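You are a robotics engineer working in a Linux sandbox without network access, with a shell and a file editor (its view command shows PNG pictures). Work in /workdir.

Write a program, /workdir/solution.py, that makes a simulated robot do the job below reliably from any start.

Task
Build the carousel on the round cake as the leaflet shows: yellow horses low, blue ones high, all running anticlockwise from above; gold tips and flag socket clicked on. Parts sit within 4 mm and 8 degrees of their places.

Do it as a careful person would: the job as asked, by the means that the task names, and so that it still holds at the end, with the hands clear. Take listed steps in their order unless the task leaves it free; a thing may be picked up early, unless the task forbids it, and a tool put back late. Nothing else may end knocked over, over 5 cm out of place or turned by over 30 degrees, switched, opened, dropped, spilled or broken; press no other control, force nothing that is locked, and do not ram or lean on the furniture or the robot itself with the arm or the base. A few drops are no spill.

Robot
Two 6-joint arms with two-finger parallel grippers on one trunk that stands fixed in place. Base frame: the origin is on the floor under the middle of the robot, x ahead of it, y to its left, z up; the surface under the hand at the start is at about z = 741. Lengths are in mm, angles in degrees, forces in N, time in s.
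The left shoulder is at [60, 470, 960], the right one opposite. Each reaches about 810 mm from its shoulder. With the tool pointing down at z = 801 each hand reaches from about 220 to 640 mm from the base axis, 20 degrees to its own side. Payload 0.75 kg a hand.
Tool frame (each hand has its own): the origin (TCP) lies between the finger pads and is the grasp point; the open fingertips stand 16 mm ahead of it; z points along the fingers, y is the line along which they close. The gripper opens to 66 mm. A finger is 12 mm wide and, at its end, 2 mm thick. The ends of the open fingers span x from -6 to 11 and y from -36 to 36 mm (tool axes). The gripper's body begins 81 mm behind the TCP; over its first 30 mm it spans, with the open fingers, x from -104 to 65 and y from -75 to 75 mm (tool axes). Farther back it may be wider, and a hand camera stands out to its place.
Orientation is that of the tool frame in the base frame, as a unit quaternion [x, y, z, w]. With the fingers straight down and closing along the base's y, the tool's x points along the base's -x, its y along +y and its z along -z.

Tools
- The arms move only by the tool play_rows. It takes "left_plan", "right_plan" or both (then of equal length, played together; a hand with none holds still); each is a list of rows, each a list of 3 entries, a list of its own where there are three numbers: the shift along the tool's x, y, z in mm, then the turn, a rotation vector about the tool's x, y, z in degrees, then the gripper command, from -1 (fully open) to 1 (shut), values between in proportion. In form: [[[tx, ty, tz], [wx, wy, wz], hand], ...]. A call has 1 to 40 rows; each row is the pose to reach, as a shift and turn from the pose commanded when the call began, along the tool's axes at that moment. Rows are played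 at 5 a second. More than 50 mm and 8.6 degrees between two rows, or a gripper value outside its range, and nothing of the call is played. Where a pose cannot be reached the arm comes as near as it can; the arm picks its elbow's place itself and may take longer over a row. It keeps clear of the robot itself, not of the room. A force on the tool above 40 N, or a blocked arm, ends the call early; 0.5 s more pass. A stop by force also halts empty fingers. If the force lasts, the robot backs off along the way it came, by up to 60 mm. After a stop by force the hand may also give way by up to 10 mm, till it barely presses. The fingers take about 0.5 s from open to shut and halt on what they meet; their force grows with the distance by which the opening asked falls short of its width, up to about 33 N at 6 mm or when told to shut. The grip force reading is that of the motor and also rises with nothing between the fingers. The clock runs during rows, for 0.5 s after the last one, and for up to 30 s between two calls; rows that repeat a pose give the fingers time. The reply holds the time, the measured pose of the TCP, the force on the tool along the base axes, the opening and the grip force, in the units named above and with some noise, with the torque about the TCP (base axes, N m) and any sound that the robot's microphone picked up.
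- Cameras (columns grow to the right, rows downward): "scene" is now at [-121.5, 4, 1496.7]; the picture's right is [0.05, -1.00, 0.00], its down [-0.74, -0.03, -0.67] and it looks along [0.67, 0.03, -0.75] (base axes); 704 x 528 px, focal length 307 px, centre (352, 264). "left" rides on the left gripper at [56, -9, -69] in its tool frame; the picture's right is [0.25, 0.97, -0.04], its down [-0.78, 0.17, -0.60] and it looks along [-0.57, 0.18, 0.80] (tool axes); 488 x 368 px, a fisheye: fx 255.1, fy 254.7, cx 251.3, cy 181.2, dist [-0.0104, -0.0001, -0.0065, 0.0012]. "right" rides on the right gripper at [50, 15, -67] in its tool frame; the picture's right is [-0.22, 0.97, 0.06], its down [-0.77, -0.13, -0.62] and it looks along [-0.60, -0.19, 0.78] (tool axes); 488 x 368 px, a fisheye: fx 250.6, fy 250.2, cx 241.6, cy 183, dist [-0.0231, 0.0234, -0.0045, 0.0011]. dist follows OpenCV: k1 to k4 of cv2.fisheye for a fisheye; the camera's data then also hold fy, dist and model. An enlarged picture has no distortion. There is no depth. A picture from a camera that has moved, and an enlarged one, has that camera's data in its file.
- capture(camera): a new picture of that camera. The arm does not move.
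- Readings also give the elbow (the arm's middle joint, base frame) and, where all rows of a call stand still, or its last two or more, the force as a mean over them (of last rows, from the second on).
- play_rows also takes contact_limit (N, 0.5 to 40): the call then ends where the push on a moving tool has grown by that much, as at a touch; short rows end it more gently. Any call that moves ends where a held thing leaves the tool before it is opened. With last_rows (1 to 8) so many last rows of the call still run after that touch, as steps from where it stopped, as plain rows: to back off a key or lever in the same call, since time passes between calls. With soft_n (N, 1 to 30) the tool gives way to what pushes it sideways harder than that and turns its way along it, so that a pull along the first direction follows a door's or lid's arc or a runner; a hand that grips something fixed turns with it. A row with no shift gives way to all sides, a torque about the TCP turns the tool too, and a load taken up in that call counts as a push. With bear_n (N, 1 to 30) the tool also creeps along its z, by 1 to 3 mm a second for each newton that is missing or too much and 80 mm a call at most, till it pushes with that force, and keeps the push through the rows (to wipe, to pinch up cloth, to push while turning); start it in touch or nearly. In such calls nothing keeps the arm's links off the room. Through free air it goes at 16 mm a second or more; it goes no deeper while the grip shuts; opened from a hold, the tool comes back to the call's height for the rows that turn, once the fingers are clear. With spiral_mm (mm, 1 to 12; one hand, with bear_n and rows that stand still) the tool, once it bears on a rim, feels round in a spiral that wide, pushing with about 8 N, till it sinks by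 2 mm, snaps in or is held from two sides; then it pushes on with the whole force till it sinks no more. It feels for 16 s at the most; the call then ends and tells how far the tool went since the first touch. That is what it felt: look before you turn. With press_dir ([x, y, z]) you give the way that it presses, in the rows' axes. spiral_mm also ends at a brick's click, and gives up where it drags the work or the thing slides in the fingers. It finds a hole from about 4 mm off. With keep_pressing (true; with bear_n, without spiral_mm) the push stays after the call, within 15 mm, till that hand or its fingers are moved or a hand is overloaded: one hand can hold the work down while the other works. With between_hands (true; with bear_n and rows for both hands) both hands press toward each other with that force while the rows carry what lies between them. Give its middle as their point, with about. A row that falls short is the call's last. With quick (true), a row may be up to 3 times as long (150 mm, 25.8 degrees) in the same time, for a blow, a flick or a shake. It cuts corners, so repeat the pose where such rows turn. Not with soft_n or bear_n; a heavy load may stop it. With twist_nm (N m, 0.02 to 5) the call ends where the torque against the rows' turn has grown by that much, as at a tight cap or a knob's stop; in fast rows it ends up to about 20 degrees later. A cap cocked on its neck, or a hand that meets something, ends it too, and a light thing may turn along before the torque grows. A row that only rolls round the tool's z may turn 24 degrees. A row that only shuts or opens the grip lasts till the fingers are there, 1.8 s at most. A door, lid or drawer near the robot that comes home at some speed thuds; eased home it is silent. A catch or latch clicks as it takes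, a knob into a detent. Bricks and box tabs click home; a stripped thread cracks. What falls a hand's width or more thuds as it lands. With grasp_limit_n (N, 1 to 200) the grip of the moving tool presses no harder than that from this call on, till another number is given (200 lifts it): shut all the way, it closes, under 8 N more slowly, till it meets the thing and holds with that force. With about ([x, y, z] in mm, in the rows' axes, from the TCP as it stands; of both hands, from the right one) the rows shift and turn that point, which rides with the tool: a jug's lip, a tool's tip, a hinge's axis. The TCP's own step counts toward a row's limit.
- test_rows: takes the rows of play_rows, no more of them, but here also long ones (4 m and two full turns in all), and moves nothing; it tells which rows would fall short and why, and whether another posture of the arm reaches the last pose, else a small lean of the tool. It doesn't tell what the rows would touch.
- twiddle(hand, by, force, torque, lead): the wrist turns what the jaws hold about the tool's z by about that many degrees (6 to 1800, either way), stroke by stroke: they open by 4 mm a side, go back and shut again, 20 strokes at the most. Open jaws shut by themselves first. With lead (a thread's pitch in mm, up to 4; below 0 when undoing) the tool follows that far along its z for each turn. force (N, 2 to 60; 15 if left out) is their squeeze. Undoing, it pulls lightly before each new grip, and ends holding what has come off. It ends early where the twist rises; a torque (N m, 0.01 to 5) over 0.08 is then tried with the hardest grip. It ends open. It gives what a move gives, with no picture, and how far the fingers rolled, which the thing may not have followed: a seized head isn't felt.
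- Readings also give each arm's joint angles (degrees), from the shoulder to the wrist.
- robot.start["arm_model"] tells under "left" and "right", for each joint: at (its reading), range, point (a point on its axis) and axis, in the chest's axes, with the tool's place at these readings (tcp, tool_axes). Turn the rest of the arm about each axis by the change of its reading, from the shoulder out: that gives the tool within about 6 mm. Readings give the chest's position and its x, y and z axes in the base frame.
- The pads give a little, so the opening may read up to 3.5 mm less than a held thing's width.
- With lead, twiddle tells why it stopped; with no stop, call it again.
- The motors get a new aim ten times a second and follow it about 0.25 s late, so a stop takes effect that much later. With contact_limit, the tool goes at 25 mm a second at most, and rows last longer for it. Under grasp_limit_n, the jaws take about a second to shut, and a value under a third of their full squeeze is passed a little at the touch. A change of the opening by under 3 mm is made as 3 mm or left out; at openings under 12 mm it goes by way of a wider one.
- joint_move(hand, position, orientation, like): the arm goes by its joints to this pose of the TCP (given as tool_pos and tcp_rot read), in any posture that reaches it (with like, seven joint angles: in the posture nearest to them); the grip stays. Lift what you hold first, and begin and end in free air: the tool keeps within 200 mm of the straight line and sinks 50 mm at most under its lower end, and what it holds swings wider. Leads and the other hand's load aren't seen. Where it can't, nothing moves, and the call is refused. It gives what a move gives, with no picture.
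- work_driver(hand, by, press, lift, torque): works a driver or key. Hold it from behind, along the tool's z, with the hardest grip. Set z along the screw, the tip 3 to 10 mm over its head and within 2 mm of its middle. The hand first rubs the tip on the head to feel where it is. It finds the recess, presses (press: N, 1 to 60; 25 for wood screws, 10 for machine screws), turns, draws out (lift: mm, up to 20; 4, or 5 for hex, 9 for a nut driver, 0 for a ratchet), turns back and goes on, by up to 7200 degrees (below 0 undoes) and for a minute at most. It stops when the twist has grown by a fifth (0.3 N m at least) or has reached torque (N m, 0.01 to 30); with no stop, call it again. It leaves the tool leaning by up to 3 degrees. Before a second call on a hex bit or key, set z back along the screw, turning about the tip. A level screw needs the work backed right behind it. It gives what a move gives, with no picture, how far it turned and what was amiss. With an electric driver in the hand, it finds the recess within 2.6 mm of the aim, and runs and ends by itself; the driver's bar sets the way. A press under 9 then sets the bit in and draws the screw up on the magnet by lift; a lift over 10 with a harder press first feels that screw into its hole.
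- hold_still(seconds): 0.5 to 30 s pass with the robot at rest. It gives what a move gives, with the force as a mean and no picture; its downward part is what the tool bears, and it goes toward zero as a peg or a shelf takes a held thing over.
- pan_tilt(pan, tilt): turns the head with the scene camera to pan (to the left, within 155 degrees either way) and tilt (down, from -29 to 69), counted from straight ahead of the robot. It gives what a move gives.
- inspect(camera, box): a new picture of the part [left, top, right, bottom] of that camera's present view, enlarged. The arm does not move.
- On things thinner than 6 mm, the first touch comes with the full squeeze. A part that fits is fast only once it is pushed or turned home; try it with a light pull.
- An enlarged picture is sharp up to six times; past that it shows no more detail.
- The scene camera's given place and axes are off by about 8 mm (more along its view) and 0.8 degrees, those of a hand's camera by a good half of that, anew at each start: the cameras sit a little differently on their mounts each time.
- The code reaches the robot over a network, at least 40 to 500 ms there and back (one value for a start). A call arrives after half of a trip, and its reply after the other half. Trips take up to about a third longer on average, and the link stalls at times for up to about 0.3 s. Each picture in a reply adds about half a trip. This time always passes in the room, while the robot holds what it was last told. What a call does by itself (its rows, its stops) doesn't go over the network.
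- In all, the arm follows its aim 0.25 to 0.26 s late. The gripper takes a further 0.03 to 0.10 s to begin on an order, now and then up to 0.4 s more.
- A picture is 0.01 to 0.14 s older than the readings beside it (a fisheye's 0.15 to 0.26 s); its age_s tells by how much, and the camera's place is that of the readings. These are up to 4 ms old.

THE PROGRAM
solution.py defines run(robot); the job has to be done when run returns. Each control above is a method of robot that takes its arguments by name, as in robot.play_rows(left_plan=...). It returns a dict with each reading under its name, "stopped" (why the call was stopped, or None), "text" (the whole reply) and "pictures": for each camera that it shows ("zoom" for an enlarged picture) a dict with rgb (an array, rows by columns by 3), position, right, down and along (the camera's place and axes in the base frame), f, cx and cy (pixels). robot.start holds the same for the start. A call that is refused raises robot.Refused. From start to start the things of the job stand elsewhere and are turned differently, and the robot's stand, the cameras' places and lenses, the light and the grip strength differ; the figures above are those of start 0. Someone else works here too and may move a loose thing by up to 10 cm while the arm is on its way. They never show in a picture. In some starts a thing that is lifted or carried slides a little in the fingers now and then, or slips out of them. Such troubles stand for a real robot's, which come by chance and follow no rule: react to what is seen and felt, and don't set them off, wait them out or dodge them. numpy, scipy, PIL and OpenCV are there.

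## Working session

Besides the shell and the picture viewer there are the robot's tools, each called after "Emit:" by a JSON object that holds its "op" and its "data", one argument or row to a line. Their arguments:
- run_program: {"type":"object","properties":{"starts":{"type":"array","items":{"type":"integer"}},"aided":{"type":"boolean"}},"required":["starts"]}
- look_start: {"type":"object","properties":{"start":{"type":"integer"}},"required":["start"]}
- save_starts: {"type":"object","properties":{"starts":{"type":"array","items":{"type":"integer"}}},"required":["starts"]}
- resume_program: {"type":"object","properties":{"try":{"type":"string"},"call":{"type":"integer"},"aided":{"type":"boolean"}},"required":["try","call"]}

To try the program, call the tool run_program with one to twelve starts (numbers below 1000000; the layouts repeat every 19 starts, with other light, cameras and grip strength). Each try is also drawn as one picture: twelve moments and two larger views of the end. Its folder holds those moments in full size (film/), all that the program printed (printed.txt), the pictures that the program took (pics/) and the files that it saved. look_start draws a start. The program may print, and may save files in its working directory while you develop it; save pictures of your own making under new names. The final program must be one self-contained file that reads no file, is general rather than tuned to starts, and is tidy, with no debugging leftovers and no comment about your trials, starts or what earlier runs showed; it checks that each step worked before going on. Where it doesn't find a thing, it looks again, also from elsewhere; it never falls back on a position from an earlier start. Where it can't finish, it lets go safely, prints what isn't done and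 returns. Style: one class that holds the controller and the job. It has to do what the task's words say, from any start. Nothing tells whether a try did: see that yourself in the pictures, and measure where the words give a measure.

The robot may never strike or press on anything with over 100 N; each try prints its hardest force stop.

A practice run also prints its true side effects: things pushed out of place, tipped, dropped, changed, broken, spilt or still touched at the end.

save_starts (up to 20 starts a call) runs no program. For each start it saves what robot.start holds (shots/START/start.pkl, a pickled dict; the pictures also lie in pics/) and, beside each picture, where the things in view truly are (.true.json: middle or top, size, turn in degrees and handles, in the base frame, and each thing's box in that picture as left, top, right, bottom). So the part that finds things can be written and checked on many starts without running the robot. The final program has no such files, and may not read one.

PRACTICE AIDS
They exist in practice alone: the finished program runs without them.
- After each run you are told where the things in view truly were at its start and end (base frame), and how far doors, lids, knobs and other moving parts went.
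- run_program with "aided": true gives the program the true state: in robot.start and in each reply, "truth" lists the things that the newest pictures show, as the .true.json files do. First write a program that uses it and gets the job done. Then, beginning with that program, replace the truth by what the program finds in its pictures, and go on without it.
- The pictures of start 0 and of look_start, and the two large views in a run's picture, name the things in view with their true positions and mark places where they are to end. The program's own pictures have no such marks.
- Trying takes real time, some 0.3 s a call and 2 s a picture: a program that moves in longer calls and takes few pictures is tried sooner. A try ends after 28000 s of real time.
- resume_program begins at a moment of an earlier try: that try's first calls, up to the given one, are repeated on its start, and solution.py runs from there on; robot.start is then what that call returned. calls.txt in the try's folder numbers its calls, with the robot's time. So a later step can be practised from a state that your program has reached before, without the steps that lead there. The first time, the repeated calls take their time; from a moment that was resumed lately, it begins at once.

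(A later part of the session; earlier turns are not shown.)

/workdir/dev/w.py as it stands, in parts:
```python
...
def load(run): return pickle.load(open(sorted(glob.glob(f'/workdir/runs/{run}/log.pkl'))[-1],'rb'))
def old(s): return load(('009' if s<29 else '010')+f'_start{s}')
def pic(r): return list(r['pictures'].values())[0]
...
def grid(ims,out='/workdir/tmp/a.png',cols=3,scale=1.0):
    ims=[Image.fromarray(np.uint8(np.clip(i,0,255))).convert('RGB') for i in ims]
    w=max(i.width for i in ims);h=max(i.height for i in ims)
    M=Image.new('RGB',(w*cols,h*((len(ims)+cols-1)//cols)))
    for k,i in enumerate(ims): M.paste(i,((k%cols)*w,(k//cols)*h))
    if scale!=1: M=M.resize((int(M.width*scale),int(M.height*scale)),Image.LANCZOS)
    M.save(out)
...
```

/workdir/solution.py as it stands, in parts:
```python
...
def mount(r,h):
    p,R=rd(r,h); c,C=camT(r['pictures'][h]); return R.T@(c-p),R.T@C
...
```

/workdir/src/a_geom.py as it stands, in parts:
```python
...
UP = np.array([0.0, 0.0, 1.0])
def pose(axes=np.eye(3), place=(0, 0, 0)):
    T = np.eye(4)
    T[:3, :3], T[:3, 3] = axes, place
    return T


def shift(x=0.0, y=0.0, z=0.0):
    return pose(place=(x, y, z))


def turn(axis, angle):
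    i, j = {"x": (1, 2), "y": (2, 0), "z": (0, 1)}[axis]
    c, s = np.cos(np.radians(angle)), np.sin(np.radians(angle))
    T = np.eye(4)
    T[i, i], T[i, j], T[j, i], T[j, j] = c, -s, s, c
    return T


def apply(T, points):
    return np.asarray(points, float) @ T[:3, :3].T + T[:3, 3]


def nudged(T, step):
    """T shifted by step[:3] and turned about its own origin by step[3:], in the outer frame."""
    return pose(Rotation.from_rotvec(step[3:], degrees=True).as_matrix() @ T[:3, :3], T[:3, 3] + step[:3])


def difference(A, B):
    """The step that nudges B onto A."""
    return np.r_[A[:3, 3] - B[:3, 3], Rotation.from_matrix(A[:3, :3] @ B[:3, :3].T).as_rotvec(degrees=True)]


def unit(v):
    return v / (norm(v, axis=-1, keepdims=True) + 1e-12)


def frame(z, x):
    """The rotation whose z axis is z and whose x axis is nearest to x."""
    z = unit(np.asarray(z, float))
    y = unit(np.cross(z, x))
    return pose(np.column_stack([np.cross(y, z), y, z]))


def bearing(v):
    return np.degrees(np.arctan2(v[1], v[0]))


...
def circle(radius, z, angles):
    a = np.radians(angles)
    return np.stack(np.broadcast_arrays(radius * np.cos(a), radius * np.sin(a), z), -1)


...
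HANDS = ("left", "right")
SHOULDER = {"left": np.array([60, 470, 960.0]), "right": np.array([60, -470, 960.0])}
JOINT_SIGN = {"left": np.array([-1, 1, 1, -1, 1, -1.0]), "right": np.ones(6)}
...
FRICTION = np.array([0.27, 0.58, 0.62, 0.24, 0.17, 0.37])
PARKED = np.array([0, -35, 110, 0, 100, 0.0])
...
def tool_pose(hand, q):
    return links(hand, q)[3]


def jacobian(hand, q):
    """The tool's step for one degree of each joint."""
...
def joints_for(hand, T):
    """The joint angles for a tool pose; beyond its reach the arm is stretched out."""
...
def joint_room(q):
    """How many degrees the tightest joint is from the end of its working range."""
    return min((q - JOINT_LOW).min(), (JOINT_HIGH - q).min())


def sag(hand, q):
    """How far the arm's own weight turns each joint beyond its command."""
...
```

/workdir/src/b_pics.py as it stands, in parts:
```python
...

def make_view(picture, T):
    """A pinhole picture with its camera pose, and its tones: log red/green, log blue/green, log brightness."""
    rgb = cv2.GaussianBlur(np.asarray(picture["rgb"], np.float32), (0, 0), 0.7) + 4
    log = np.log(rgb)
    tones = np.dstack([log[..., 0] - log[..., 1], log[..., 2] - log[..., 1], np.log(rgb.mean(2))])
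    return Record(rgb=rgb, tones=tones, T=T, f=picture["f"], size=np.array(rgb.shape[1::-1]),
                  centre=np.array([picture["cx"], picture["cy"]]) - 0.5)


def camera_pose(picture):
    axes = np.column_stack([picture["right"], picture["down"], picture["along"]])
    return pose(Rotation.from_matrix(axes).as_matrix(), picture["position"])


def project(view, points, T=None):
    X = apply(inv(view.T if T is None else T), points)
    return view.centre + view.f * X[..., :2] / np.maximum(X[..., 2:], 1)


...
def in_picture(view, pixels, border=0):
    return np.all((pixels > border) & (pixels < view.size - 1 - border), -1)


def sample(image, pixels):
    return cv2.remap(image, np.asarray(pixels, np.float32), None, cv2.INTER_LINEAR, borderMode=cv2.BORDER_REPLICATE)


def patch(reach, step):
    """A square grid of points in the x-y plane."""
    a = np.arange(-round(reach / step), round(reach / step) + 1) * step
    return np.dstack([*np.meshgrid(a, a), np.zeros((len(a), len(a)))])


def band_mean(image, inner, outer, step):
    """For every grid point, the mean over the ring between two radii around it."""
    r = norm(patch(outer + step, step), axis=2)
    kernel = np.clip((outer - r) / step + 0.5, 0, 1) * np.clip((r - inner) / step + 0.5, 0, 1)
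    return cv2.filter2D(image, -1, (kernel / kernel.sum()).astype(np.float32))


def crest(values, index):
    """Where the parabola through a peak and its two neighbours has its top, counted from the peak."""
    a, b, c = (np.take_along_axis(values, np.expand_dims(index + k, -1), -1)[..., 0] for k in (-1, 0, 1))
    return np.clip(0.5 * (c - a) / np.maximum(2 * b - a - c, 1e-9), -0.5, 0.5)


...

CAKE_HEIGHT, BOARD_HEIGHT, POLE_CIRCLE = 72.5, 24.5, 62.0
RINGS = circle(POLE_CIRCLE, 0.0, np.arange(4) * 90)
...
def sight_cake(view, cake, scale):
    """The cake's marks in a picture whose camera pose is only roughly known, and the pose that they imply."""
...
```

View /workdir/tmp/a.png

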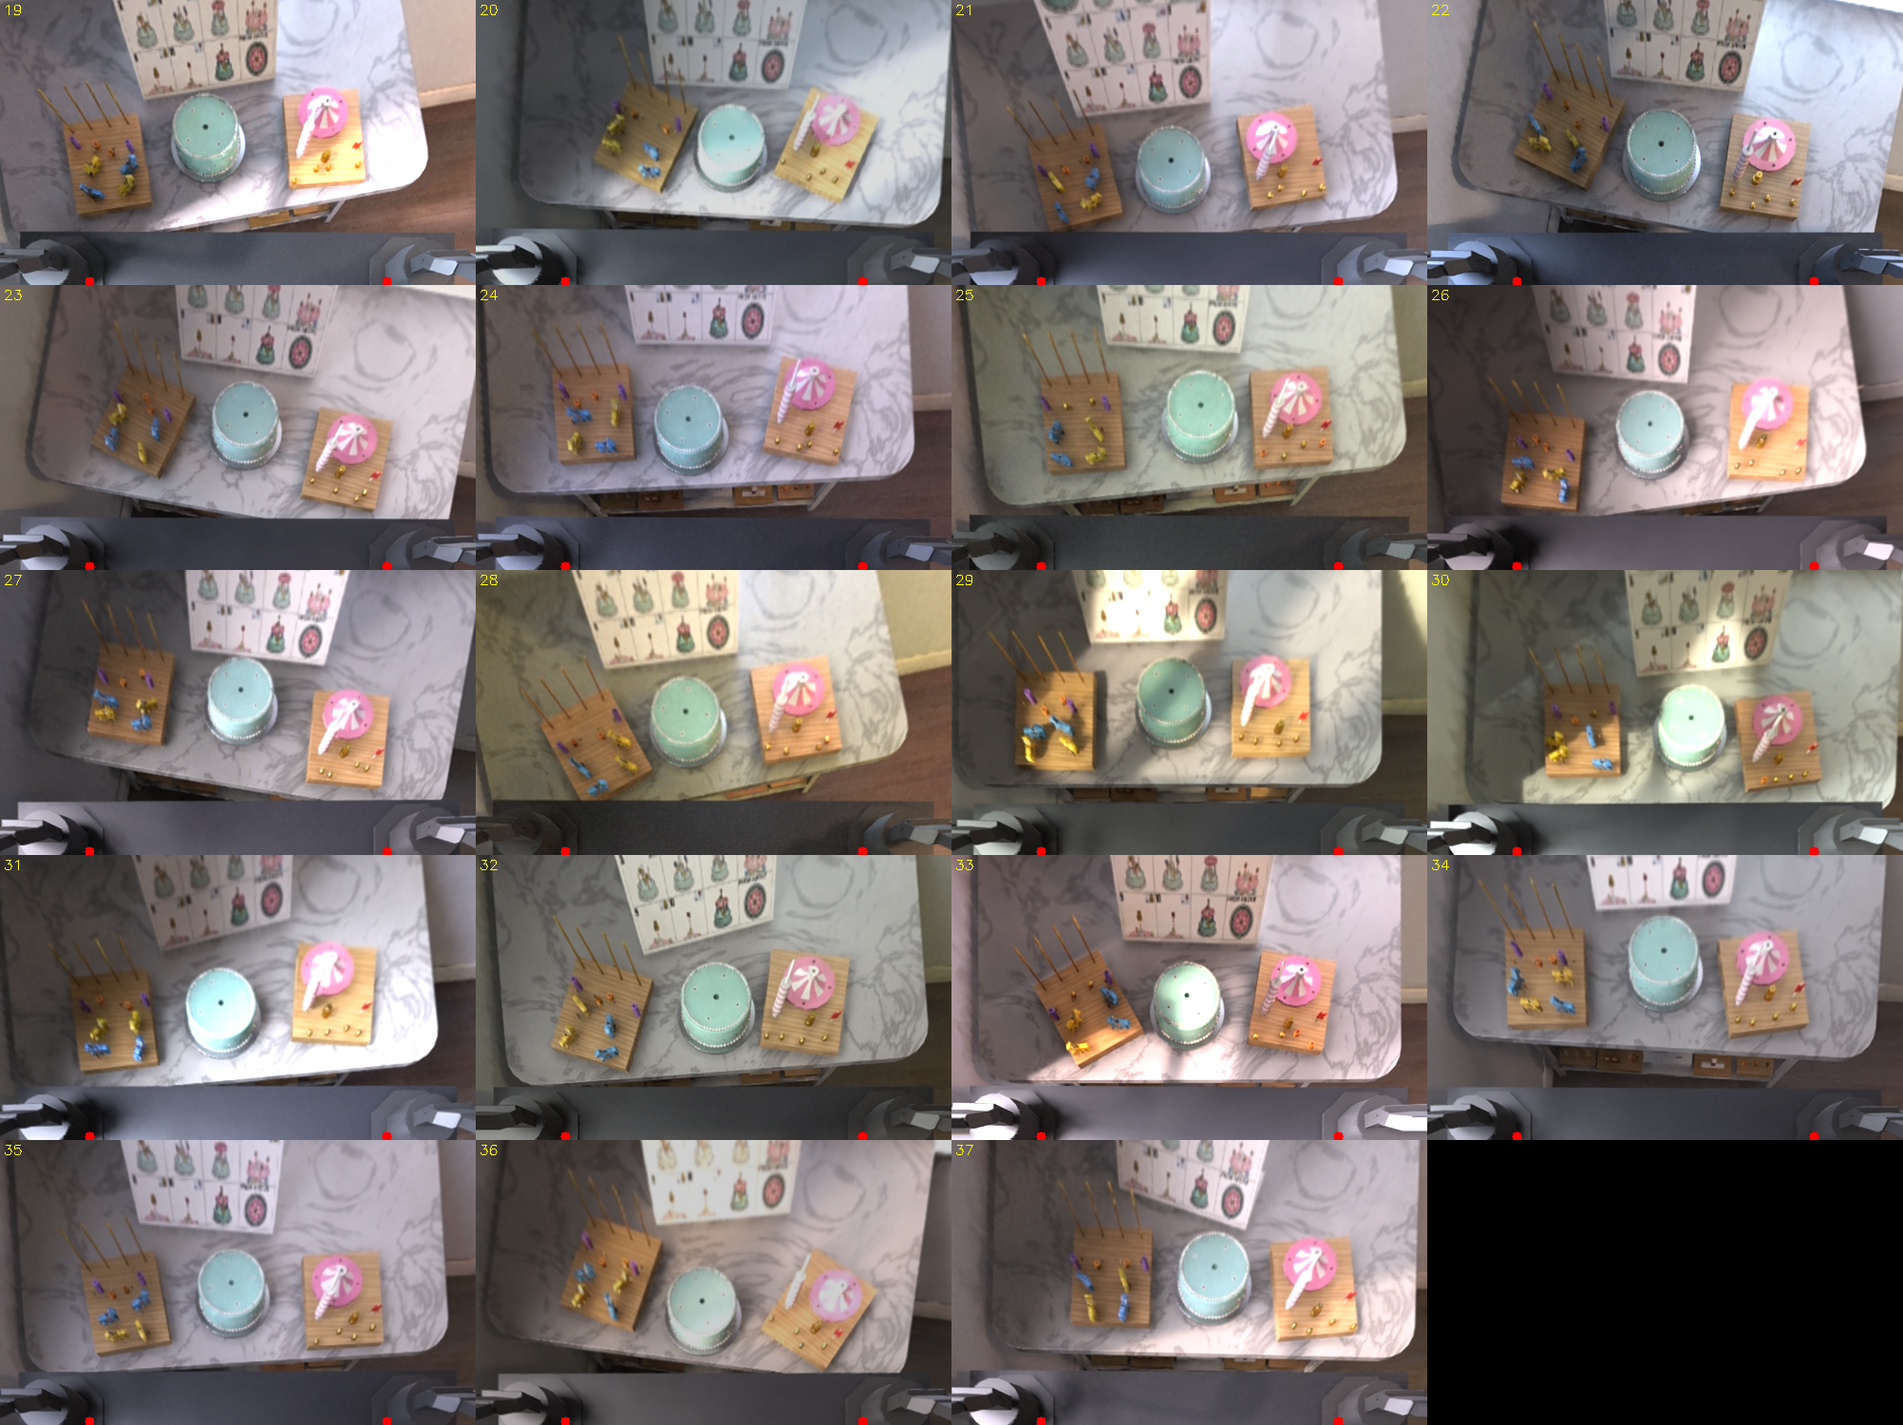

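```bash
cd /workdir/src && python - <<'E'
p='b_pics.py'; s=open(p).read()
a=s.index('def make_view'); b=s.index('def camera_pose')
s=s[:a]+'''def tones_of(rgb):
    """Log red/green, log blue/green and log brightness: the first two hardly change with the shade."""
    log = np.log(rgb)
    return np.stack([log[..., 0] - log[..., 1], log[..., 2] - log[..., 1], np.log(rgb.mean(-1))], -1)


def make_view(picture, T, balance=1.0):
    """A pinhole picture, white-balanced, with the pose T of its camera."""
    rgb = (cv2.GaussianBlur(np.asarray(picture["rgb"], np.float32), (0, 0), 0.7) + 4) * np.float32(balance)
    return Record(rgb=rgb, tones=tones_of(rgb), T=T, f=picture["f"], size=np.array(rgb.shape[1::-1]),
                  centre=np.array([picture["cx"], picture["cy"]]) - 0.5)


'''+s[b:]
s=s.replace('72.5, 24.5','70.5, 24.5')
open(p,'w').write(s)
E
cat > c_shapes.py <<'E'

# ---------------------------------------------------------------- shapes: lists of coloured convex pieces

def solid(colour, points):
    hull = ConvexHull(points)
    return Record(colour=colour, points=hull.points[hull.vertices], planes=np.unique(hull.equations.round(4), axis=0))


def lathe(colour, *profile, sides=32):
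    """A round piece from (radius, height) pairs."""
    return solid(colour, np.concatenate([circle(r, z, np.arange(sides) * 360 / sides) for r, z in profile]))


def slab(colour, thickness, *corners):
    """A flat upright piece from (x, height) pairs."""
    return solid(colour, [(x, side * thickness / 2, z) for x, z in corners for side in (-1, 1)])


def block(colour, xs, ys, zs):
    return solid(colour, list(product(xs, ys, zs)))


def bore(radius, place):
    """The mouth of an upright hole: it is seen from above and hides nothing."""
    return Record(colour="dark", points=circle(radius, 0.0, np.arange(0, 360, 15)) + place, planes=None)


def resized(pieces, scale):
    return [Record(colour=p.colour, points=p.points * scale, planes=None if p.planes is None else p.planes * [1, 1, 1, scale])
            for p in pieces]


def horse_shape(colour):
    return [slab(colour, 12, (-22, 12), (20, 12), (20, 28), (-22, 28)), lathe(colour, (6, 0), (6, 31))]


SHAPES = {
    "column": [lathe("white", (6, 0), (8, 3), (8, 32)), lathe("striped", (13.3, 32), (13.3, 132)),
               lathe("white", (4, 132), (4, 176), (2, 180))],
    "pole": [lathe("gold", (1.5, 0), (3, 3), (3, 140), (1.5, 143), sides=24)],
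    "short spacer": [lathe("orange", (8, 0), (8, 13.3)), bore(3.8, (0, 0, 13.3))],
    "tall spacer": [lathe("purple", (8, 0), (8, 32.4)), bore(3.8, (0, 0, 32.4))],
    "yellow horse": horse_shape("yellow"),
    "blue horse": horse_shape("blue"),
    "canopy": [lathe("pink", (75, 0), (75, 6), sides=48), lathe("striped", (48, 6), (13, 26)), lathe("white", (13, 26), (13, 42)),
               bore(4.5, (0, 0, 42)), *[bore(4.2, ring + 6 * UP) for ring in RINGS]],
    "tip": [lathe("gold", (8, 0), (8, 11.5), (3, 17))],
    "socket": [lathe("gold", (13, 0), (13, 18)), lathe("gold", (9, 18), (9, 38)), bore(2.5, (0, 0, 38))],
    "flag": [lathe("white", (1, 0), (2, 2), (2, 34), sides=16), slab("red", 5, (-11, 34), (11, 34), (11, 53), (-11, 53))],
}

FINGER = np.array([(7.5, 0, 16), (7.5, 2, 16), (-2.5, 0, 16), (-2.5, 2, 16),
                   (27, 5, -50), (-27, 5, -50), (24, 22, -50), (-24, 22, -50), (20, 5, -81), (-20, 5, -81), (20, 22, -81), (-20, 22, -81)], float)
HAND_BLOCKS = [((-20, 20), (-74, 74), (-102, -81)), ((-38, 22), (-32, 32), (-140, -88)),
               ((-110, -38), (-22, 22), (-140, -99)), ((-25, 25), (-30, 30), (-225, -140))]


def finger_shape(opening):
    return [solid("dark", (FINGER + [0, opening / 2, 0]) * [1, side, 1]) for side in (-1, 1)]

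E
cat > d_fit.py <<'E'

# ---------------------------------------------------------------- fitting shapes to the outlines in pictures

# Hue (the bearing of the first two tones), and the saturations at which a colour begins and is certain.
HUES = {"gold": (-73, 0.25, 1.0), "yellow": (-84, 0.2, 0.9), "orange": (-60, 0.35, 1.1), "wood": (-62, 0.08, 0.4),
        "red": (-12, 0.3, 0.9), "pink": (24, 0.08, 0.45), "purple": (57, 0.15, 0.55), "blue": (140, 0.1, 0.45)}


def share_of(colour, tones):
    """From 0 to 1: how surely these tones are of that colour."""
    hue, begins, certain = HUES[colour]
    c, s = np.cos(np.radians(hue)), np.sin(np.radians(hue))
    along, across = c * tones[..., 0] + s * tones[..., 1], c * tones[..., 1] - s * tones[..., 0]
    tint = along - 2.5 * np.maximum(abs(across) - 0.08 - 0.1 * along, 0)
    return np.clip((tint - begins) / (certain - begins), 0, 1)


def crossed(piece, eye, points, margin, beyond):
    """Which lines from the eye to the points (or on past them) run through the piece, grown by the margin."""
    height = piece.planes[:, :3] @ eye + piece.planes[:, 3] - margin
    slope = (points - eye) @ piece.planes[:, :3].T + 1e-9
    t = -height / slope
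    enters, leaves = np.where(slope < 0, t, 0).max(1), np.where(slope > 0, t, np.inf).min(1)
    return enters < np.minimum(leaves, np.inf if beyond else 1)


def hidden(eye, points, bodies, margin=1.2):
    covered = np.zeros(len(points), bool)
    for body in bodies:
        back = inv(body.T)
        for piece in body.pieces:
            if piece.planes is not None:
                covered |= crossed(piece, apply(back, eye), apply(back, points), margin, False)
    return covered


def outline(view, body, others):
    """The visible points of a body's outline (in its own frame), their outward normals and their colours."""
    eye = apply(inv(body.T), view.T[:3, 3])
    spacing = np.clip(0.6 * view.f / norm(eye), 2.5, 6)
    found = []
    for piece in body.pieces:
        corners = project(view, apply(body.T, piece.points))
        loop = cv2.convexHull(corners.astype(np.float32), returnPoints=False)[:, 0]
        sides = corners[np.roll(loop, -1)] - corners[loop]
        ends = np.r_[0, np.cumsum(norm(sides, axis=1) + 1e-6)]
        side, t = np.divmod(np.interp(np.arange(0, ends[-1], spacing), ends, np.arange(len(ends))), 1)
        side = side.astype(int)
        points = piece.points[loop[side]] * (1 - t[:, None]) + piece.points[np.roll(loop, -1)[side]] * t[:, None]
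        seen = in_picture(view, project(view, apply(body.T, points)), 4)
        is_bore = piece.planes is None
        if is_bore and unit(eye - points[0])[2] < 0.3:
            continue
        for other in body.pieces:
            if other is not piece and other.planes is not None:
                seen[seen] = ~crossed(other, eye, points[seen], -0.2 if is_bore else 0.3, not is_bore)
        found.append((points[seen], unit(sides[side[seen], ::-1] * [1, -1]), np.full(seen.sum(), piece.colour)))
    points, normals, colours = (np.concatenate(column) for column in zip(*found))
    seen = ~hidden(view.T[:3, 3], apply(body.T, points), [other for other in others if other is not body])
    return points[seen], normals[seen], colours[seen]


def edge_scores(view, pixels, normals, colours, reach):
    """Along each normal, from -reach to reach: how much each pixel looks like the edge, and the bare gradient."""
    lines = pixels[:, None] + np.arange(-reach - 4, reach + 5)[:, None] * normals[:, None]
    rgb = np.mean([sample(view.rgb, lines + k * normals[:, None, ::-1] * [1, -1]) for k in (-1.2, 0, 1.2)], 0)
    gradient = norm(np.gradient(rgb, axis=1) / ndimage.maximum_filter1d(rgb, 9, axis=1), axis=2)[:, 4:-4]
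    tones = tones_of(ndimage.uniform_filter1d(rgb, 3, axis=1))
    inside, outside = tones[:, 2:-6], tones[:, 6:-2]
    fits = np.zeros_like(gradient)
    for colour in set(colours):
        a, b = inside[colours == colour], outside[colours == colour]
        if colour == "dark":
            fit = (b[..., 2] - a[..., 2]) / 0.3
        elif colour in HUES:
            fit = (share_of(colour, a) - share_of(colour, b)) / 0.25
        else:
            fit = np.clip(2 - norm(a[..., :2], axis=2) / 0.25, 0, 1) * np.clip(0.8 + a[..., 2] - b[..., 2], 0, 1)
            if colour == "striped":
                fit = np.maximum(fit, (share_of("pink", a) - share_of("pink", b)) / 0.25)
        fits[colours == colour] = np.clip(fit, 0, 1)
    return fits * gradient ** 2 / (gradient ** 2 + 0.06 ** 2), gradient


def freedom(things, pivot, mm, degrees):
    """The things may be off, all together, by about so much along and about the pivot's axes."""
    return Record(things=things, pivot=pivot, spread=np.r_[np.broadcast_to(mm, 3), np.broadcast_to(degrees, 3)])


def sensitivity(trace, freedoms):
    """How many pixels each outline point moves outward for one spread of each freedom."""
    view = trace.view
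    world = apply(trace.body.T, trace.points)
    X = apply(inv(view.T), world)
    pull = np.c_[trace.normals, -np.sum(trace.normals * X[:, :2], 1) / X[:, 2]] * view.f / X[:, 2:] @ view.T[:3, :3].T
    columns = []
    for free in freedoms:
        sign = any(thing is trace.body for thing in free.things) - any(thing is view for thing in free.things)
        axes = free.pivot[:3, :3]
        columns.append(sign * free.spread * np.c_[pull @ axes, np.radians(np.cross(world - free.pivot[:3, 3], pull)) @ axes])
    return np.hstack(columns)


def best_displacement(scores, J):
    """Searches, coarse to fine, for the motion of the outline that lays it best on the scored edges."""
    rng = np.random.default_rng(0)
    U, size, _ = np.linalg.svd(J, full_matrices=False)
    modes = (U * size)[:, :6]
    reach, rows = scores.shape[1] // 2, np.arange(len(scores))
    best, root = np.zeros(6), 1.3 * np.eye(6)
    for count in (3000, 1500, 800, 500, 400, 400):
        blur = max(0.8, 0.22 * np.sqrt(np.mean(np.sum((modes @ root) ** 2, 1))))
        field = ndimage.gaussian_filter1d(ndimage.maximum_filter1d(scores, 2 * int(blur) + 1, axis=1), blur, axis=1)
        field[:, [0, -1]] = 0
        tries = best + np.r_[np.zeros((1, 6)), rng.standard_normal((count, 6))] @ root.T
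        columns = np.clip(np.rint(tries @ modes.T).astype(int) + reach, 0, 2 * reach)
        elite = tries[np.argsort(0.004 * np.sum(tries ** 2, 1) - field[rows, columns].mean(1))[:30]]
        best, root = elite[0], np.linalg.cholesky(1.3 * np.cov(elite.T) + 1e-6 * np.eye(6))
    return modes @ best


def trace_outline(view, body, others, freedoms, search):
    """Pairs a body's outline with the edges of a picture: near by, or after a search through its freedoms."""
    points, normals, colours = outline(view, body, others)
    trace = Record(view=view, body=body, points=points, normals=normals, count=len(points), quality=0.0)
    if len(points) < 12:
        return trace
    pixels = project(view, apply(body.T, points))
    pixels_per_mm = view.f / np.mean(apply(inv(view.T) @ body.T, points)[:, 2])
    trace.noise = np.hypot(0.35, 0.08 * pixels_per_mm)
    window = 1.2 + 1.5 * trace.noise
    J = sensitivity(trace, freedoms) if search else np.zeros((1, 1))
    reach = int(min(3 * norm(J, axis=1).max() + 2 * window + 2, 160))
    scores, gradient = edge_scores(view, pixels, normals, colours, reach)
    few = slice(None, None, 1 + len(points) // 200)
    expected = np.zeros(len(points))
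    if search:
        expected = J @ np.linalg.lstsq(J[few], best_displacement(scores[few], J[few]), rcond=1e-6)[0]
    scores = scores * (gradient == ndimage.maximum_filter1d(gradient, 3, axis=1))
    scores = scores * np.exp(-0.5 * ((np.arange(-reach, reach + 1) - expected[:, None]) / window) ** 2)
    edge = np.clip(np.argmax(scores * np.sqrt(gradient), 1), 1, 2 * reach - 1)
    trace.weights = np.clip(scores[np.arange(len(edge)), edge] / 0.25 - 0.4, 0, 1)
    trace.levels = np.sum(pixels * normals, 1) + edge - reach + crest(gradient, edge)
    trace.quality = trace.weights.mean()
    return trace


def misfit_of(trace):
    return np.sum(project(trace.view, apply(trace.body.T, trace.points)) * trace.normals, 1) - trace.levels


def fit_outlines(pairs, freedoms, others, enough=0.4):
    """Moves bodies and views within their freedoms until the outlines of the (view, body) pairs lie on edges.

    Gives the traces, each with its quality from 0 to 1, and the covariance of the freedoms in spreads."""
    origins = [(thing, thing.T) for free in freedoms for thing in free.things]
    x = np.zeros(6 * len(freedoms))
    for search in (True, False, False):
        traces = [trace_outline(view, body, others, freedoms, search) for view, body in pairs]
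        for tolerance in (100, 4, 2) if search else (2, 1.5):
            information, slope = np.eye(len(x)), x.copy()
            for trace in traces:
                if trace.quality > enough:
                    misfit, J = misfit_of(trace), sensitivity(trace, freedoms)
                    weights = trace.weights / (1 + (misfit / (tolerance * trace.noise)) ** 2)
                    weights = weights / trace.noise ** 2 / max(1, trace.count / 40)
                    # The whole outline may be seen a little too wide or too narrow.
                    weighted = J * weights[:, None] - np.outer(weights, weights @ J) / (weights.sum() + 2 / trace.noise ** 2)
                    information += weighted.T @ J
                    slope += weighted.T @ misfit
            x -= np.linalg.solve(information, slope)
            for thing, T in origins:
                thing.T = T
            for free, step in zip(freedoms, x.reshape(-1, 6)):
                for thing in free.things:
                    thing.T = free.pivot @ nudged(np.eye(4), step * free.spread) @ inv(free.pivot) @ thing.T
    return traces, inv(information)

E
cd ../dev && cat >> w.py <<'E'
def draw(view,traces,k=1,gain=None):
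    im=view.rgb*(gain or 150/np.percentile(view.rgb,80)); im=cv2.resize(np.uint8(np.clip(im,0,255)),None,fx=k,fy=k,interpolation=cv2.INTER_CUBIC)
    for t in traces:
        if t.view is not view or not len(t.points): continue
        px=project(view,apply(t.body.T,t.points))
        for p,w in zip(px,getattr(t,'weights',np.zeros(len(px)))): cv2.circle(im,tuple(np.int32(((p+.5)*k-.5)*8)),6,(0,255,0) if w>.5 else (255,0,0),-1,cv2.LINE_AA,3)
    return im
E
cat > t6.py <<'E'
from w import *
R=pickle.load(open('../tmp/t3.pkl','rb'));N=44
ims=[]
for s in (19,29):
    L=old(s); x,M=R[s]
    for t,r,k in L:
        if t!='finger': continue
        h=k['h']; a=x[11:11+N] if h=='left' else x[11+N:]
        v=make_view(pic(r),nudged(M[h],a[6:12])); b=Record(T=np.eye(4),pieces=finger_shape(k['rd'][h+'_grip_width']))
        tr=trace_outline(v,b,[],[],False); ims.append(draw(v,[tr]))
grid(ims,cols=6,scale=.65)
E
python t6.py
```

```text
(no output)
```

View /workdir/tmp/a.png

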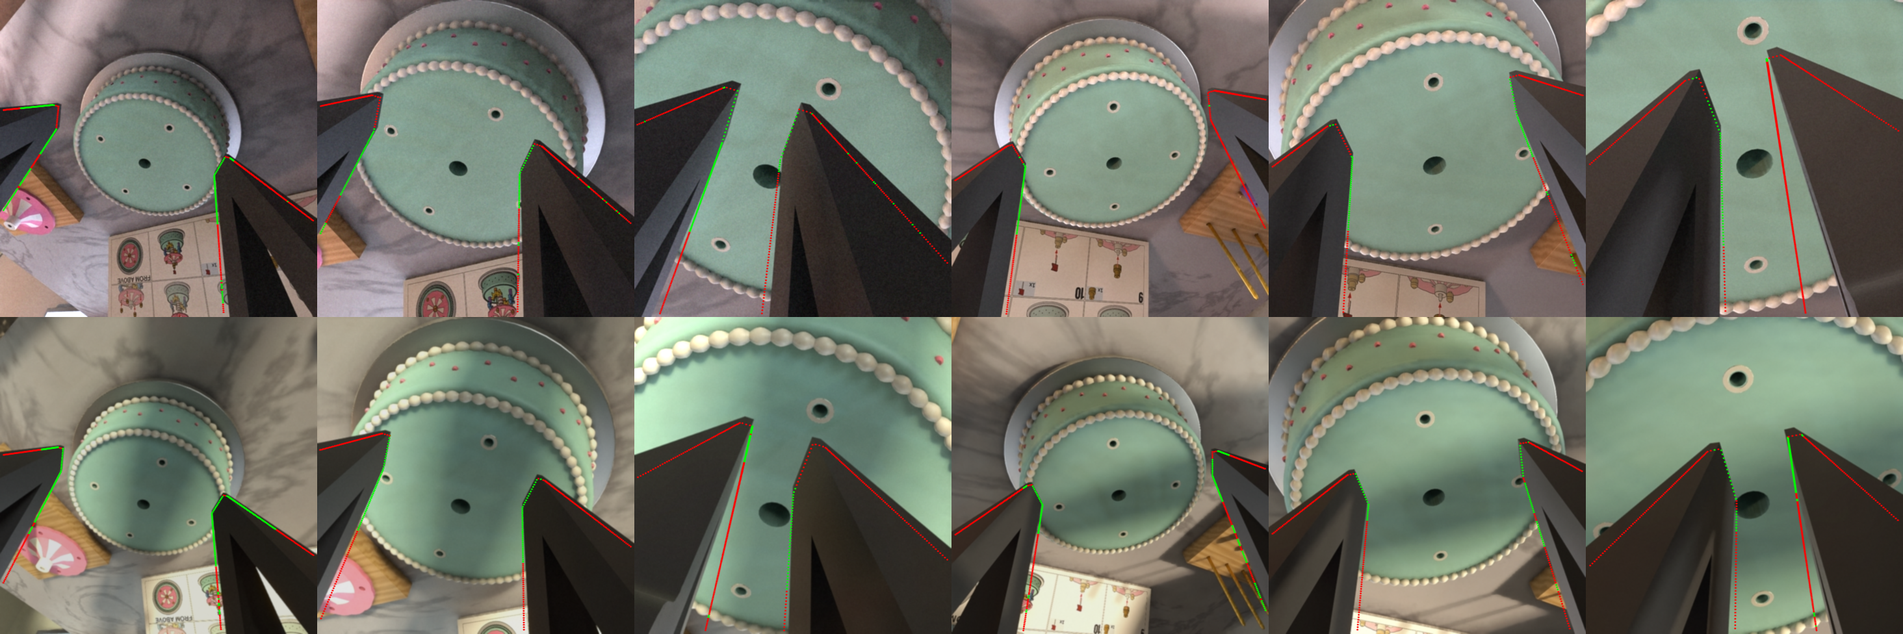

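```bash
cd /workdir/dev && cat >> w.py <<'E'
def sdist(view,T,pieces,px,Tc=None):
    ds=[]
    for p in pieces:
        c=project(view,apply(T,p.points),Tc); l=cv2.convexHull(c.astype(np.float32),returnPoints=False)[:,0]
        n=unit((c[np.roll(l,-1)]-c[l])[:,::-1]*[1,-1]); ds.append((px@n.T-np.sum(n*c[l],1)).max(1))
    return np.min(ds,0)
def edge_px(t):
    px=project(t.view,apply(t.body.T,t.points)); return (px-misfit_of(t)[:,None]*t.normals)[t.weights>.5]
E
cat > t7.py <<'E'
from w import *
from scipy.sparse import lil_matrix
R=pickle.load(open('../tmp/t3.pkl','rb'));N=44
def F(p): return np.array([(p[0],p[1],p[2]),(p[3],p[4],p[2]),(p[5],p[1],p[2]),(p[5],p[4],p[2]),(p[6],p[7],-50),(p[8],p[7],-50),(p[9],p[10],-50),(-p[9],p[10],-50)])
p=np.array([7.5,0,16.5,7.5,2,-2.5,27,6,-27,24,22.]); p0=p.copy()
mk=lambda p,w:[Record(points=(F(p)+[0,w/2,0])*[1,s,1]) for s in(-1,1)]
sets=[]
for s in range(19,38,2):
    L=old(s); x,M=R[s]
    for h in HANDS:
        a=x[11:11+N] if h=='left' else x[11+N:]; T=nudged(M[h],a[6:12])
        sets.append((T,[(make_view(pic(r),T),k['rd'][h+'_grip_width']) for t,r,k in L if t=='finger' and k['h']==h]))
    for _,V in sets[-2:]:
        for v,w in V: v.tones=None
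for it in range(5):
    E=[];Q=[]
    for T,V in sets:
        for v,w in V: v.T=T
        tr,C=fit_outlines([(v,Record(T=np.eye(4),pieces=[solid('dark',q.points) for q in mk(p,w)])) for v,w in V],[freedom([v for v,w in V],T,1.2,.15)],[],.2)
        E.append([edge_px(t)[::3] for t in tr]); Q+=[t.quality for t in tr]
    def f(x,parts=False):
        o=[np.concatenate([sdist(v,np.eye(4),mk(x[:11],w),e,nudged(T,x[11+6*i:17+6*i]))*700/v.f for (v,w),e in zip(V,E[i])]+[x[11+6*i:17+6*i]/([2]*3+[.3]*3)]) for i,(T,V) in enumerate(sets)]
        return o if parts else np.concatenate(o+[(x[:11]-p0)/4])
    x=np.r_[p,np.concatenate([difference(V[0][0].T,T) for T,V in sets])]
    S=lil_matrix((len(f(x)),len(x))); S[:,:11]=1; k=0
    for i,o in enumerate(f(x,1)): S[k:k+len(o),11+6*i:17+6*i]=1; k+=len(o)
    from scipy.optimize._numdiff import approx_derivative
    so=least_squares(f,x,jac=lambda x:approx_derivative(f,x,method='2-point',abs_step=1e-3,sparsity=S).toarray(),loss='soft_l1',max_nfev=8); p=so.x[:11]; X=so.x[11:].reshape(-1,6)
    print(p,np.mean(Q).round(2),np.min(Q).round(2),so.fun.std().round(2),X.mean(0),X.std(0))
E
time python t7.py
```

```text
[  7.78  -0.04  16.16   7.22   2.41  -2.41  26.6    6.21 -25.84  22.59  25.83] 0.84 0.6 0.68 [-1.22  0.07 -1.33  0.05  0.45  0.05] [1.09 0.32 1.58 0.18 0.2  0.27]
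[  8.35  -0.07  17.15   8.08   1.82  -1.83  27.53   6.44 -25.43  21.64  31.35] 0.89 0.67 0.47 [-0.15 -0.    0.14  0.01  0.08  0.02] [1.16 0.44 1.63 0.09 0.13 0.29]
[  8.46  -0.09  17.05   8.19   1.83  -1.7   10.05   6.49 -25.41  21.66  31.58] 0.91 0.74 0.38 [-0.03  0.03  0.14  0.02  0.06  0.03] [1.18 0.49 1.63 0.08 0.12 0.3 ]
[  8.58  -0.08  17.23   8.34   1.82  -1.56  15.23   6.54 -25.44  21.77  31.62] 0.93 0.74 0.38 [0.03 0.05 0.23 0.03 0.12 0.04] [1.18 0.48 1.63 0.1  0.12 0.31]
[  8.43  -0.08  17.17   8.2    1.81  -1.71  15.81   6.51 -25.5   21.63  31.56] 0.94 0.75 0.4 [-0.08  0.03  0.14  0.02  0.11  0.04] [1.16 0.46 1.63 0.11 0.13 0.3 ]
real	0m17.085s
user	0m16.484s
sys	0m0.476s
```

```bash
cd /workdir/src && python - <<'E'
p='c_shapes.py'; s=open(p).read()
a=s.index('FINGER = ')
s=s[:a]+'''FINGER = np.array([*product((-2.5, 7.5), (0, 1.8), [16]), *product((-26.5, 26), [6.5], [-51]), *product((-22.5, 21), [31.5], [-51]),
                   *product((-20, 20), (8, 31.5), [-81])])
HAND_BLOCKS = [((-20, 20), (-74, 74), (-102, -81)), ((-38, 22), (-32, 32), (-140, -88)),
               ((-110, -38), (-22, 22), (-140, -99)), ((-25, 25), (-30, 30), (-225, -140))]


def finger_shape(opening):
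    return [solid("dark", (FINGER + [0, opening / 2, 0]) * [1, side, 1]) for side in (-1, 1)]

'''
open(p,'w').write(s)
p='a_geom.py'; s=open(p).read()
s+='''
# What parts the readings from the truth: joint offsets, joint gains, flex, lean of the base, set of the hand.
FLAW_SPREAD = np.r_[1, 0.7, 0.7, 2, 1.2, 2, [0.3] * 6, 0.1, 0.3, 0.3, [0.7] * 3, [0.3] * 3]


def true_pose(hand, q, flaws):
    bent = q + flaws[:6] + flaws[6:12] * np.radians(q - [0, 0, 90, 0, 70, 0]) + flaws[12] * sag(hand, q)
    base = shift(*SHOULDER[hand]) @ turn("x", flaws[13]) @ turn("y", flaws[14]) @ shift(*-SHOULDER[hand])
    return base @ tool_pose(hand, bent) @ nudged(np.eye(4), flaws[15:])

'''
open(p,'w').write(s)
E
cat > m_ctl.py <<'E'

class Carousel:
    """The controller of both arms, and the job."""

    def __init__(self, robot):
        self.robot = robot
        self.arms = [Record(hand=hand, flaws=np.zeros(len(FLAW_SPREAD)), trim=np.zeros(6), friction=FRICTION.copy(),
                            grip=-1.0, held=None, grasp=None) for hand in HANDS]
        self.lenses = dict(robot.start["pictures"])
        self.balance = dict.fromkeys(self.lenses, 1.0)
        self.scale = 1.02
        self.take_readings(robot.start)
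        for arm in self.arms:
            arm.mount = inv(arm.T) @ camera_pose(self.lenses[arm.hand])

    # ------------------------------------------------------------ moving

    def take_readings(self, reply):
        """Notes where the arms are; the joint angles are sharpened with the reading of the tool's pose."""
        self.reply = reply
        weights = np.repeat([1 / 0.3, 1 / 0.07], 3)
        for arm in self.arms:
            q = np.delete(reply[f"{arm.hand}_joint angles"], 2) * JOINT_SIGN[arm.hand]
            T = pose(Rotation.from_quat(reply[f"{arm.hand}_tcp_rot"]).as_matrix(), reply[f"{arm.hand}_tool_pos"])
            J = jacobian(arm.hand, q) * weights[:, None]
            arm.q = q + np.linalg.solve(J.T @ J + np.eye(6) / 0.035 ** 2, J.T @ (weights * difference(T, tool_pose(arm.hand, q))))
            arm.T = true_pose(arm.hand, arm.q, arm.flaws)
            arm.opening = reply[f"{arm.hand}_grip_width"]
            if arm.held:
                arm.held.T = arm.T @ arm.grasp

    @staticmethod
    def reading_for(arm, T):
        """The joint readings at which the tool truly has the pose T."""
        q = joints_for(arm.hand, T) - arm.flaws[:6]
        for _ in range(3):
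            J = jacobian(arm.hand, q)
            q = q + np.linalg.solve(J.T @ J + 0.002 * np.eye(6), J.T @ difference(T, true_pose(arm.hand, q, arm.flaws)))
        return q

    def play(self, arm, commands, **options):
        """Plays joint commands as rows."""
        for first in range(0, len(commands), 40):
            batch = commands[first:first + 40]
            back = inv(tool_pose(arm.hand, arm.command))
            steps = [difference(back @ tool_pose(arm.hand, q), np.eye(4)) for q in batch]
            rows = [[step[:3].tolist(), step[3:].tolist(), arm.grip] for step in steps]
            self.take_readings(self.robot.play_rows(**{f"{arm.hand}_plan": rows}, **options))
            arm.command = batch[-1]
            if self.reply["stopped"]:
                arm.command = arm.q - sag(arm.hand, arm.q)
                return False
        return True

    @staticmethod
    def command_for(arm, q, direction):
        """The command that brings the joints to q against their sag and their friction."""
        return q - sag(arm.hand, q) + arm.trim + arm.friction * direction

    def glide(self, arm, postures, pace=1.0):
        """Runs through the postures without stopping."""
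        commands, q = [arm.command], arm.q
        for goal in postures:
            last, command = commands[-1], self.command_for(arm, goal, np.clip((goal - q) / 0.1, -1, 1))
            lengths = [abs(jacobian(arm.hand, c) @ (command - last)).reshape(2, 3) for c in np.linspace(last, command, 5)]
            count = int((norm(lengths, axis=2) / [36, 6.5]).max() / pace) + 1
            commands.extend(np.linspace(last, command, count + 1)[1:])
            q = goal
        return self.play(arm, commands[1:] + commands[-1:])

    def step(self, arm, q, learn=True, rows=2):
        """One short move to q. What is left over teaches the controller the joints' sag and friction."""
        direction = np.sign(q - arm.q) * (abs(q - arm.q) > [0.02, 0.03, 0.03, 0.1, 0.08, 0.3])
        command = np.where(direction == 0, arm.command, self.command_for(arm, q, direction))
        done = self.play(arm, list(np.linspace(arm.command, command, rows + 1)[1:]) + [command])
        if done and learn:
            short = np.clip(q - arm.q, -0.4, 0.4) * abs(direction) * [1, 1, 1, 0.4, 0.4, 0.4]
            arm.trim += 0.5 * short
            arm.friction = np.clip(arm.friction + 0.2 * short * direction, 0.4 * FRICTION, 1.6 * FRICTION)
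        return done

    def park(self, arm):
        T = tool_pose(arm.hand, PARKED)
        self.take_readings(self.robot.joint_move(
            hand=arm.hand, position=T[:3, 3].tolist(), orientation=Rotation.from_matrix(T[:3, :3]).as_quat().tolist(),
            like=np.insert(PARKED * JOINT_SIGN[arm.hand], 2, 0).tolist()))
        arm.command = PARKED

    def open_to(self, arm, opening, **options):
        arm.grip = float(np.clip(1 - opening / 33, -1, 1))
        self.play(arm, [arm.command] * 4, **options)

    # ------------------------------------------------------------ cameras

    def camera(self, arm):
        return arm.T @ arm.mount if arm else self.scene_camera

    def shoot(self, arm, points, border):
        """An enlarged view of the points and so many mm around them, by an arm's camera or (None) the head's."""
        name, T = arm.hand if arm else "scene", self.camera(arm)
        lens = self.lenses[name]
        X = apply(inv(T), np.reshape(points, (-1, 3)))
        off_axis = np.arctan2(norm(X[:, :2], axis=1), X[:, 2])
        X, off_axis = X[off_axis < 1], off_axis[off_axis < 1]
        if len(X) == 0:
            return None
        pixels = [lens["cx"], lens["cy"]] + lens["f"] * unit(X[:, :2]) * (off_axis if arm else np.tan(off_axis))[:, None]
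        pad = lens["f"] * border / norm(X, axis=1, keepdims=True)
        size, aspect = np.array(lens["rgb"].shape[1::-1]), np.array([1, 1] if arm else [4 / 3, 1])
        low, high = np.clip([(pixels - pad).min(0), (pixels + pad).max(0)], 0, size)
        half = aspect * np.clip(((high - low) / aspect).max(), size[0] / aspect[0] / 6, size[1] - 2) / 2
        middle = np.clip((low + high) / 2, half + 0.5, size - half - 0.5)
        picture = self.robot.inspect(camera=name, box=np.r_[middle - half, middle + half].tolist())["pictures"]["zoom"]
        return make_view(picture, T, self.balance[name])

    @staticmethod
    def looking(arm, target, azimuth, dip, distance, roll=0):
        """The tool pose from which the hand's camera sees the target clear of the fingers."""
        along = circle(np.cos(np.radians(dip)), -np.sin(np.radians(dip)), azimuth)
        axes = frame(along, -UP) @ turn("z", roll) @ frame([-0.35, 0, 0.94], [1, 0, 0]).T
        return shift(*target - distance * along) @ axes @ shift(*-arm.mount[:3, 3])

    # ------------------------------------------------------------ calibration

    def search_cake(self):
        """Tries the greenest spots on the table until one shows the cake's holes."""
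        wide = make_view(self.robot.capture(camera="scene")["pictures"]["scene"], self.scene_camera)
        places = patch(330, 6) + [520, 0, 812]
        green = -band_mean(sample(wide.tones[..., 0], project(wide, places)), -6, 95, 6)
        peaks = green == ndimage.maximum_filter(green, 21)
        for place in places[peaks][np.argsort(-green[peaks])][:4]:
            for border in (150, 190):
                sight = sight_cake(self.shoot(None, place - 10 * UP, border), shift(*place), self.scale)
                if sight:
                    return sight
        return None

    def set_balance(self, name, sight):
        """White balance from the mint of the cake's top."""
        top = apply(sight.cake, circle(np.array([[30], [45], [78]]), 0.0, np.arange(0, 360, 6)))
        tones = np.median(sample(sight.view.tones, project(sight.view, top)), (0, 1))
        self.balance[name] = self.balance[name] * np.exp([-0.26 - tones[0], 0, -0.02 - tones[1]])

    def find_fingers(self, arm):
        """Fits the camera's place on the hand to the outline of the fingers."""
        given, pairs = arm.mount, []
        for opening in (40, 12, 66):
            self.open_to(arm, opening)
            view = self.shoot(arm, apply(arm.T, [(2, -opening / 2, 8), (2, opening / 2, 8)]), 16 if pairs else 24)
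            view.T = arm.mount
            pairs.append((view, Record(T=np.eye(4), pieces=finger_shape(arm.opening))))
            free = freedom([view for view, _ in pairs], arm.mount, 4 if len(pairs) == 1 else 1, 0.15)
            traces, _ = fit_outlines(pairs, [free], [])
            arm.mount = view.T
        if np.mean([trace.quality for trace in traces]) > 0.6:
            return True
        arm.mount = given
        return False

    def solve_calibration(self, sights):
        """Finds the cake's pose and size, the head camera's pose and the arms' flaws that explain all sights."""
        count = len(FLAW_SPREAD)
        spread = np.r_[50, 50, 50, 10, 0.025, 6, 6, 6, 0.6, 0.6, 0.6, FLAW_SPREAD, FLAW_SPREAD]
        rough = shift(*sights[0].cake[:3, 3]) @ turn("z", bearing(sights[0].cake[:, 0]))

        def unpack(x):
            x = x * spread
            return (nudged(rough, np.r_[x[:3], 0, 0, x[3]]), 1.02 + x[4], nudged(sights[0].view.T, x[5:11]),
                    dict(zip(HANDS, x[11:].reshape(2, count))))

        def misfit(sight, state, play=0):
            cake, scale, head, flaws = state
            arm = sight.arm
            T = true_pose(arm.hand, sight.q + play, flaws[arm.hand]) @ arm.mount if arm else head
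            return (project(sight.view, apply(cake, sight.points * scale), T) - sight.pixels).ravel()

        def misfits(x):
            state = unpack(x)
            return np.concatenate([W @ misfit(sight, state) for W, sight in zip(whiteners, sights)] + [x])

        first, whiteners = unpack(np.zeros(len(spread))), []
        for sight in sights:
            J = np.array([misfit(sight, first, play) - misfit(sight, first) for play in np.diag(JOINT_PLAY)])
            whiteners.append(inv(np.linalg.cholesky(J.T @ J + 0.13 ** 2 * np.eye(J.shape[1]))))
        self.cake.T, self.scale, self.scene_camera, flaws = unpack(
            least_squares(misfits, np.zeros(len(spread)), loss="soft_l1", f_scale=3, ftol=1e-4).x)
        for arm in self.arms:
            arm.flaws = flaws[arm.hand]
        self.take_readings(self.reply)

    def calibrate(self):
        """Looks at the cake with the head and, from many postures, with each hand."""
        for arm in self.arms:
            self.park(arm)
        for pan, tilt in ((0, 50), (6, 46), (-6, 54)):
            self.robot.pan_tilt(pan=pan, tilt=tilt)
            self.scene_camera = camera_pose(self.robot.capture(camera="scene")["pictures"]["scene"])
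            sights = [self.search_cake()]
            if sights[0]:
                break
        else:
            raise RuntimeError("the cake was not found")
        sights[0].arm = None
        self.set_balance("scene", sights[0])
        self.cake = Record(T=shift(*sights[0].cake[:3, 3]) @ turn("z", bearing(sights[0].cake[:, 0])))
        middle = self.cake.T[:3, 3]
        for arm, side in zip(self.arms, (-1, 1)):
            fingers_found, before = False, len(sights)
            for swing, dip, distance, roll in CALIBRATION_VIEWS:
                T = self.looking(arm, middle, bearing(middle - SHOULDER[arm.hand]) + side * swing, dip, distance, side * roll)
                q = joints_for(arm.hand, T)
                if joint_room(q) < 0:
                    continue
                self.glide(arm, [q])
                fingers_found = fingers_found or self.find_fingers(arm)
                sight = sight_cake(self.shoot(arm, middle - 20 * UP, 145), self.cake.T, self.scale)
                if sight:
                    sight.arm, sight.q = arm, arm.q
                    sights.append(sight)
            if not fingers_found or len(sights) < before + 4:
                raise RuntimeError(f"the {arm.hand} camera could not be calibrated")
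            self.set_balance(arm.hand, sights[before])
            self.glide(arm, [PARKED])
        self.solve_calibration(sights)

E
cat >> a_geom.py <<'E'

JOINT_PLAY = np.array([0.1, 0.08, 0.08, 0.25, 0.08, 0.25])
# Views of the cake for the calibration: swing from the line of the shoulder, dip, distance, roll.
CALIBRATION_VIEWS = [(0, 45, 380, 0), (0, 35, 450, 0), (-25, 40, 420, -50), (-25, 48, 370, 40), (0, 50, 340, 110), (25, 45, 370, 60),
                     (25, 40, 400, -30), (0, 50, 340, -90), (-30, 45, 290, 0), (0, 42, 240, 0), (30, 45, 290, 0)]

E
cat > z_run.py <<'E'

def run(robot):
    Carousel(robot).build()
E
cd ../dev && cat > dbg.py <<'E'

# ======== development wrapper
import pickle, time, traceback
np.set_printoptions(precision=2,suppress=True,linewidth=200)
LOG=[]
def keep(tag,**k): LOG.append((tag,k))
def thing(r,name): return [t for t in r['truth'] if name in t['name']]
class Spy:
    def __init__(s,robot): s.r=robot; s.start=robot.start; s.Refused=robot.Refused; s.n=0; s.last=None
    def __getattr__(s,name):
        def f(**k):
            s.n+=1; r=getattr(s.r,name)(**k)
            if r.get('pictures'): s.last=r
            if r.get('stopped'): print('  STOP',s.n,r['stopped'])
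            return r
        return f
def run(robot):
    try: experiment(Carousel(Spy(robot)))
    except Exception: traceback.print_exc(file=__import__('sys').stdout)
    finally: pickle.dump(LOG,open('log.pkl','wb'))
E
cat > x1.py <<'E'
def experiment(c):
    t0=time.process_time(); c.calibrate(); ck=thing(c.robot.start,'cake')[0]
    print('cake',c.cake.T[:3,3]-np.r_[ck['centre'][:2],ck['foot_top_z'][0]+70.5*ck['size'][0]/232],'scale',round(c.scale,4),round(ck['size'][0]/232,4),'cpu',round(time.process_time()-t0),c.robot.n)
    arm=c.arms[0]; P=c.cake.T[:3,3]+[0,0,150]; T0=shift(*P)@turn('z',bearing(P-SHOULDER['left'])+10)@turn('y',140)
    c.glide(arm,[c.reading_for(arm,T0)]); rng=np.random.default_rng(0)
    for rows in (1,3,10,30):
        E=[]
        for i in range(8):
            T=shift(*rng.normal(0,1.5,3))@T0; q=c.reading_for(arm,T); e=[]
            for k in range(4):
                q0,c0=arm.q,arm.command; c.step(arm,q,rows=rows); keep('step',rows=rows,q0=q0,c0=c0,goal=q,q=arm.q,c=arm.command); e.append(difference(arm.T,T)[:3])
            E.append(e)
        print(rows,np.sqrt(np.mean(np.square(E),0)).ravel(),arm.trim,arm.friction)
E
cat > mk.sh <<'E'
#!/bin/sh
cd /workdir; cat src/[a-y]_*.py dev/dbg.py dev/$1.py > solution.py; python -m py_compile solution.py
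E
chmod +x mk.sh; ./mk.sh x1
```

```text
(no output)
```

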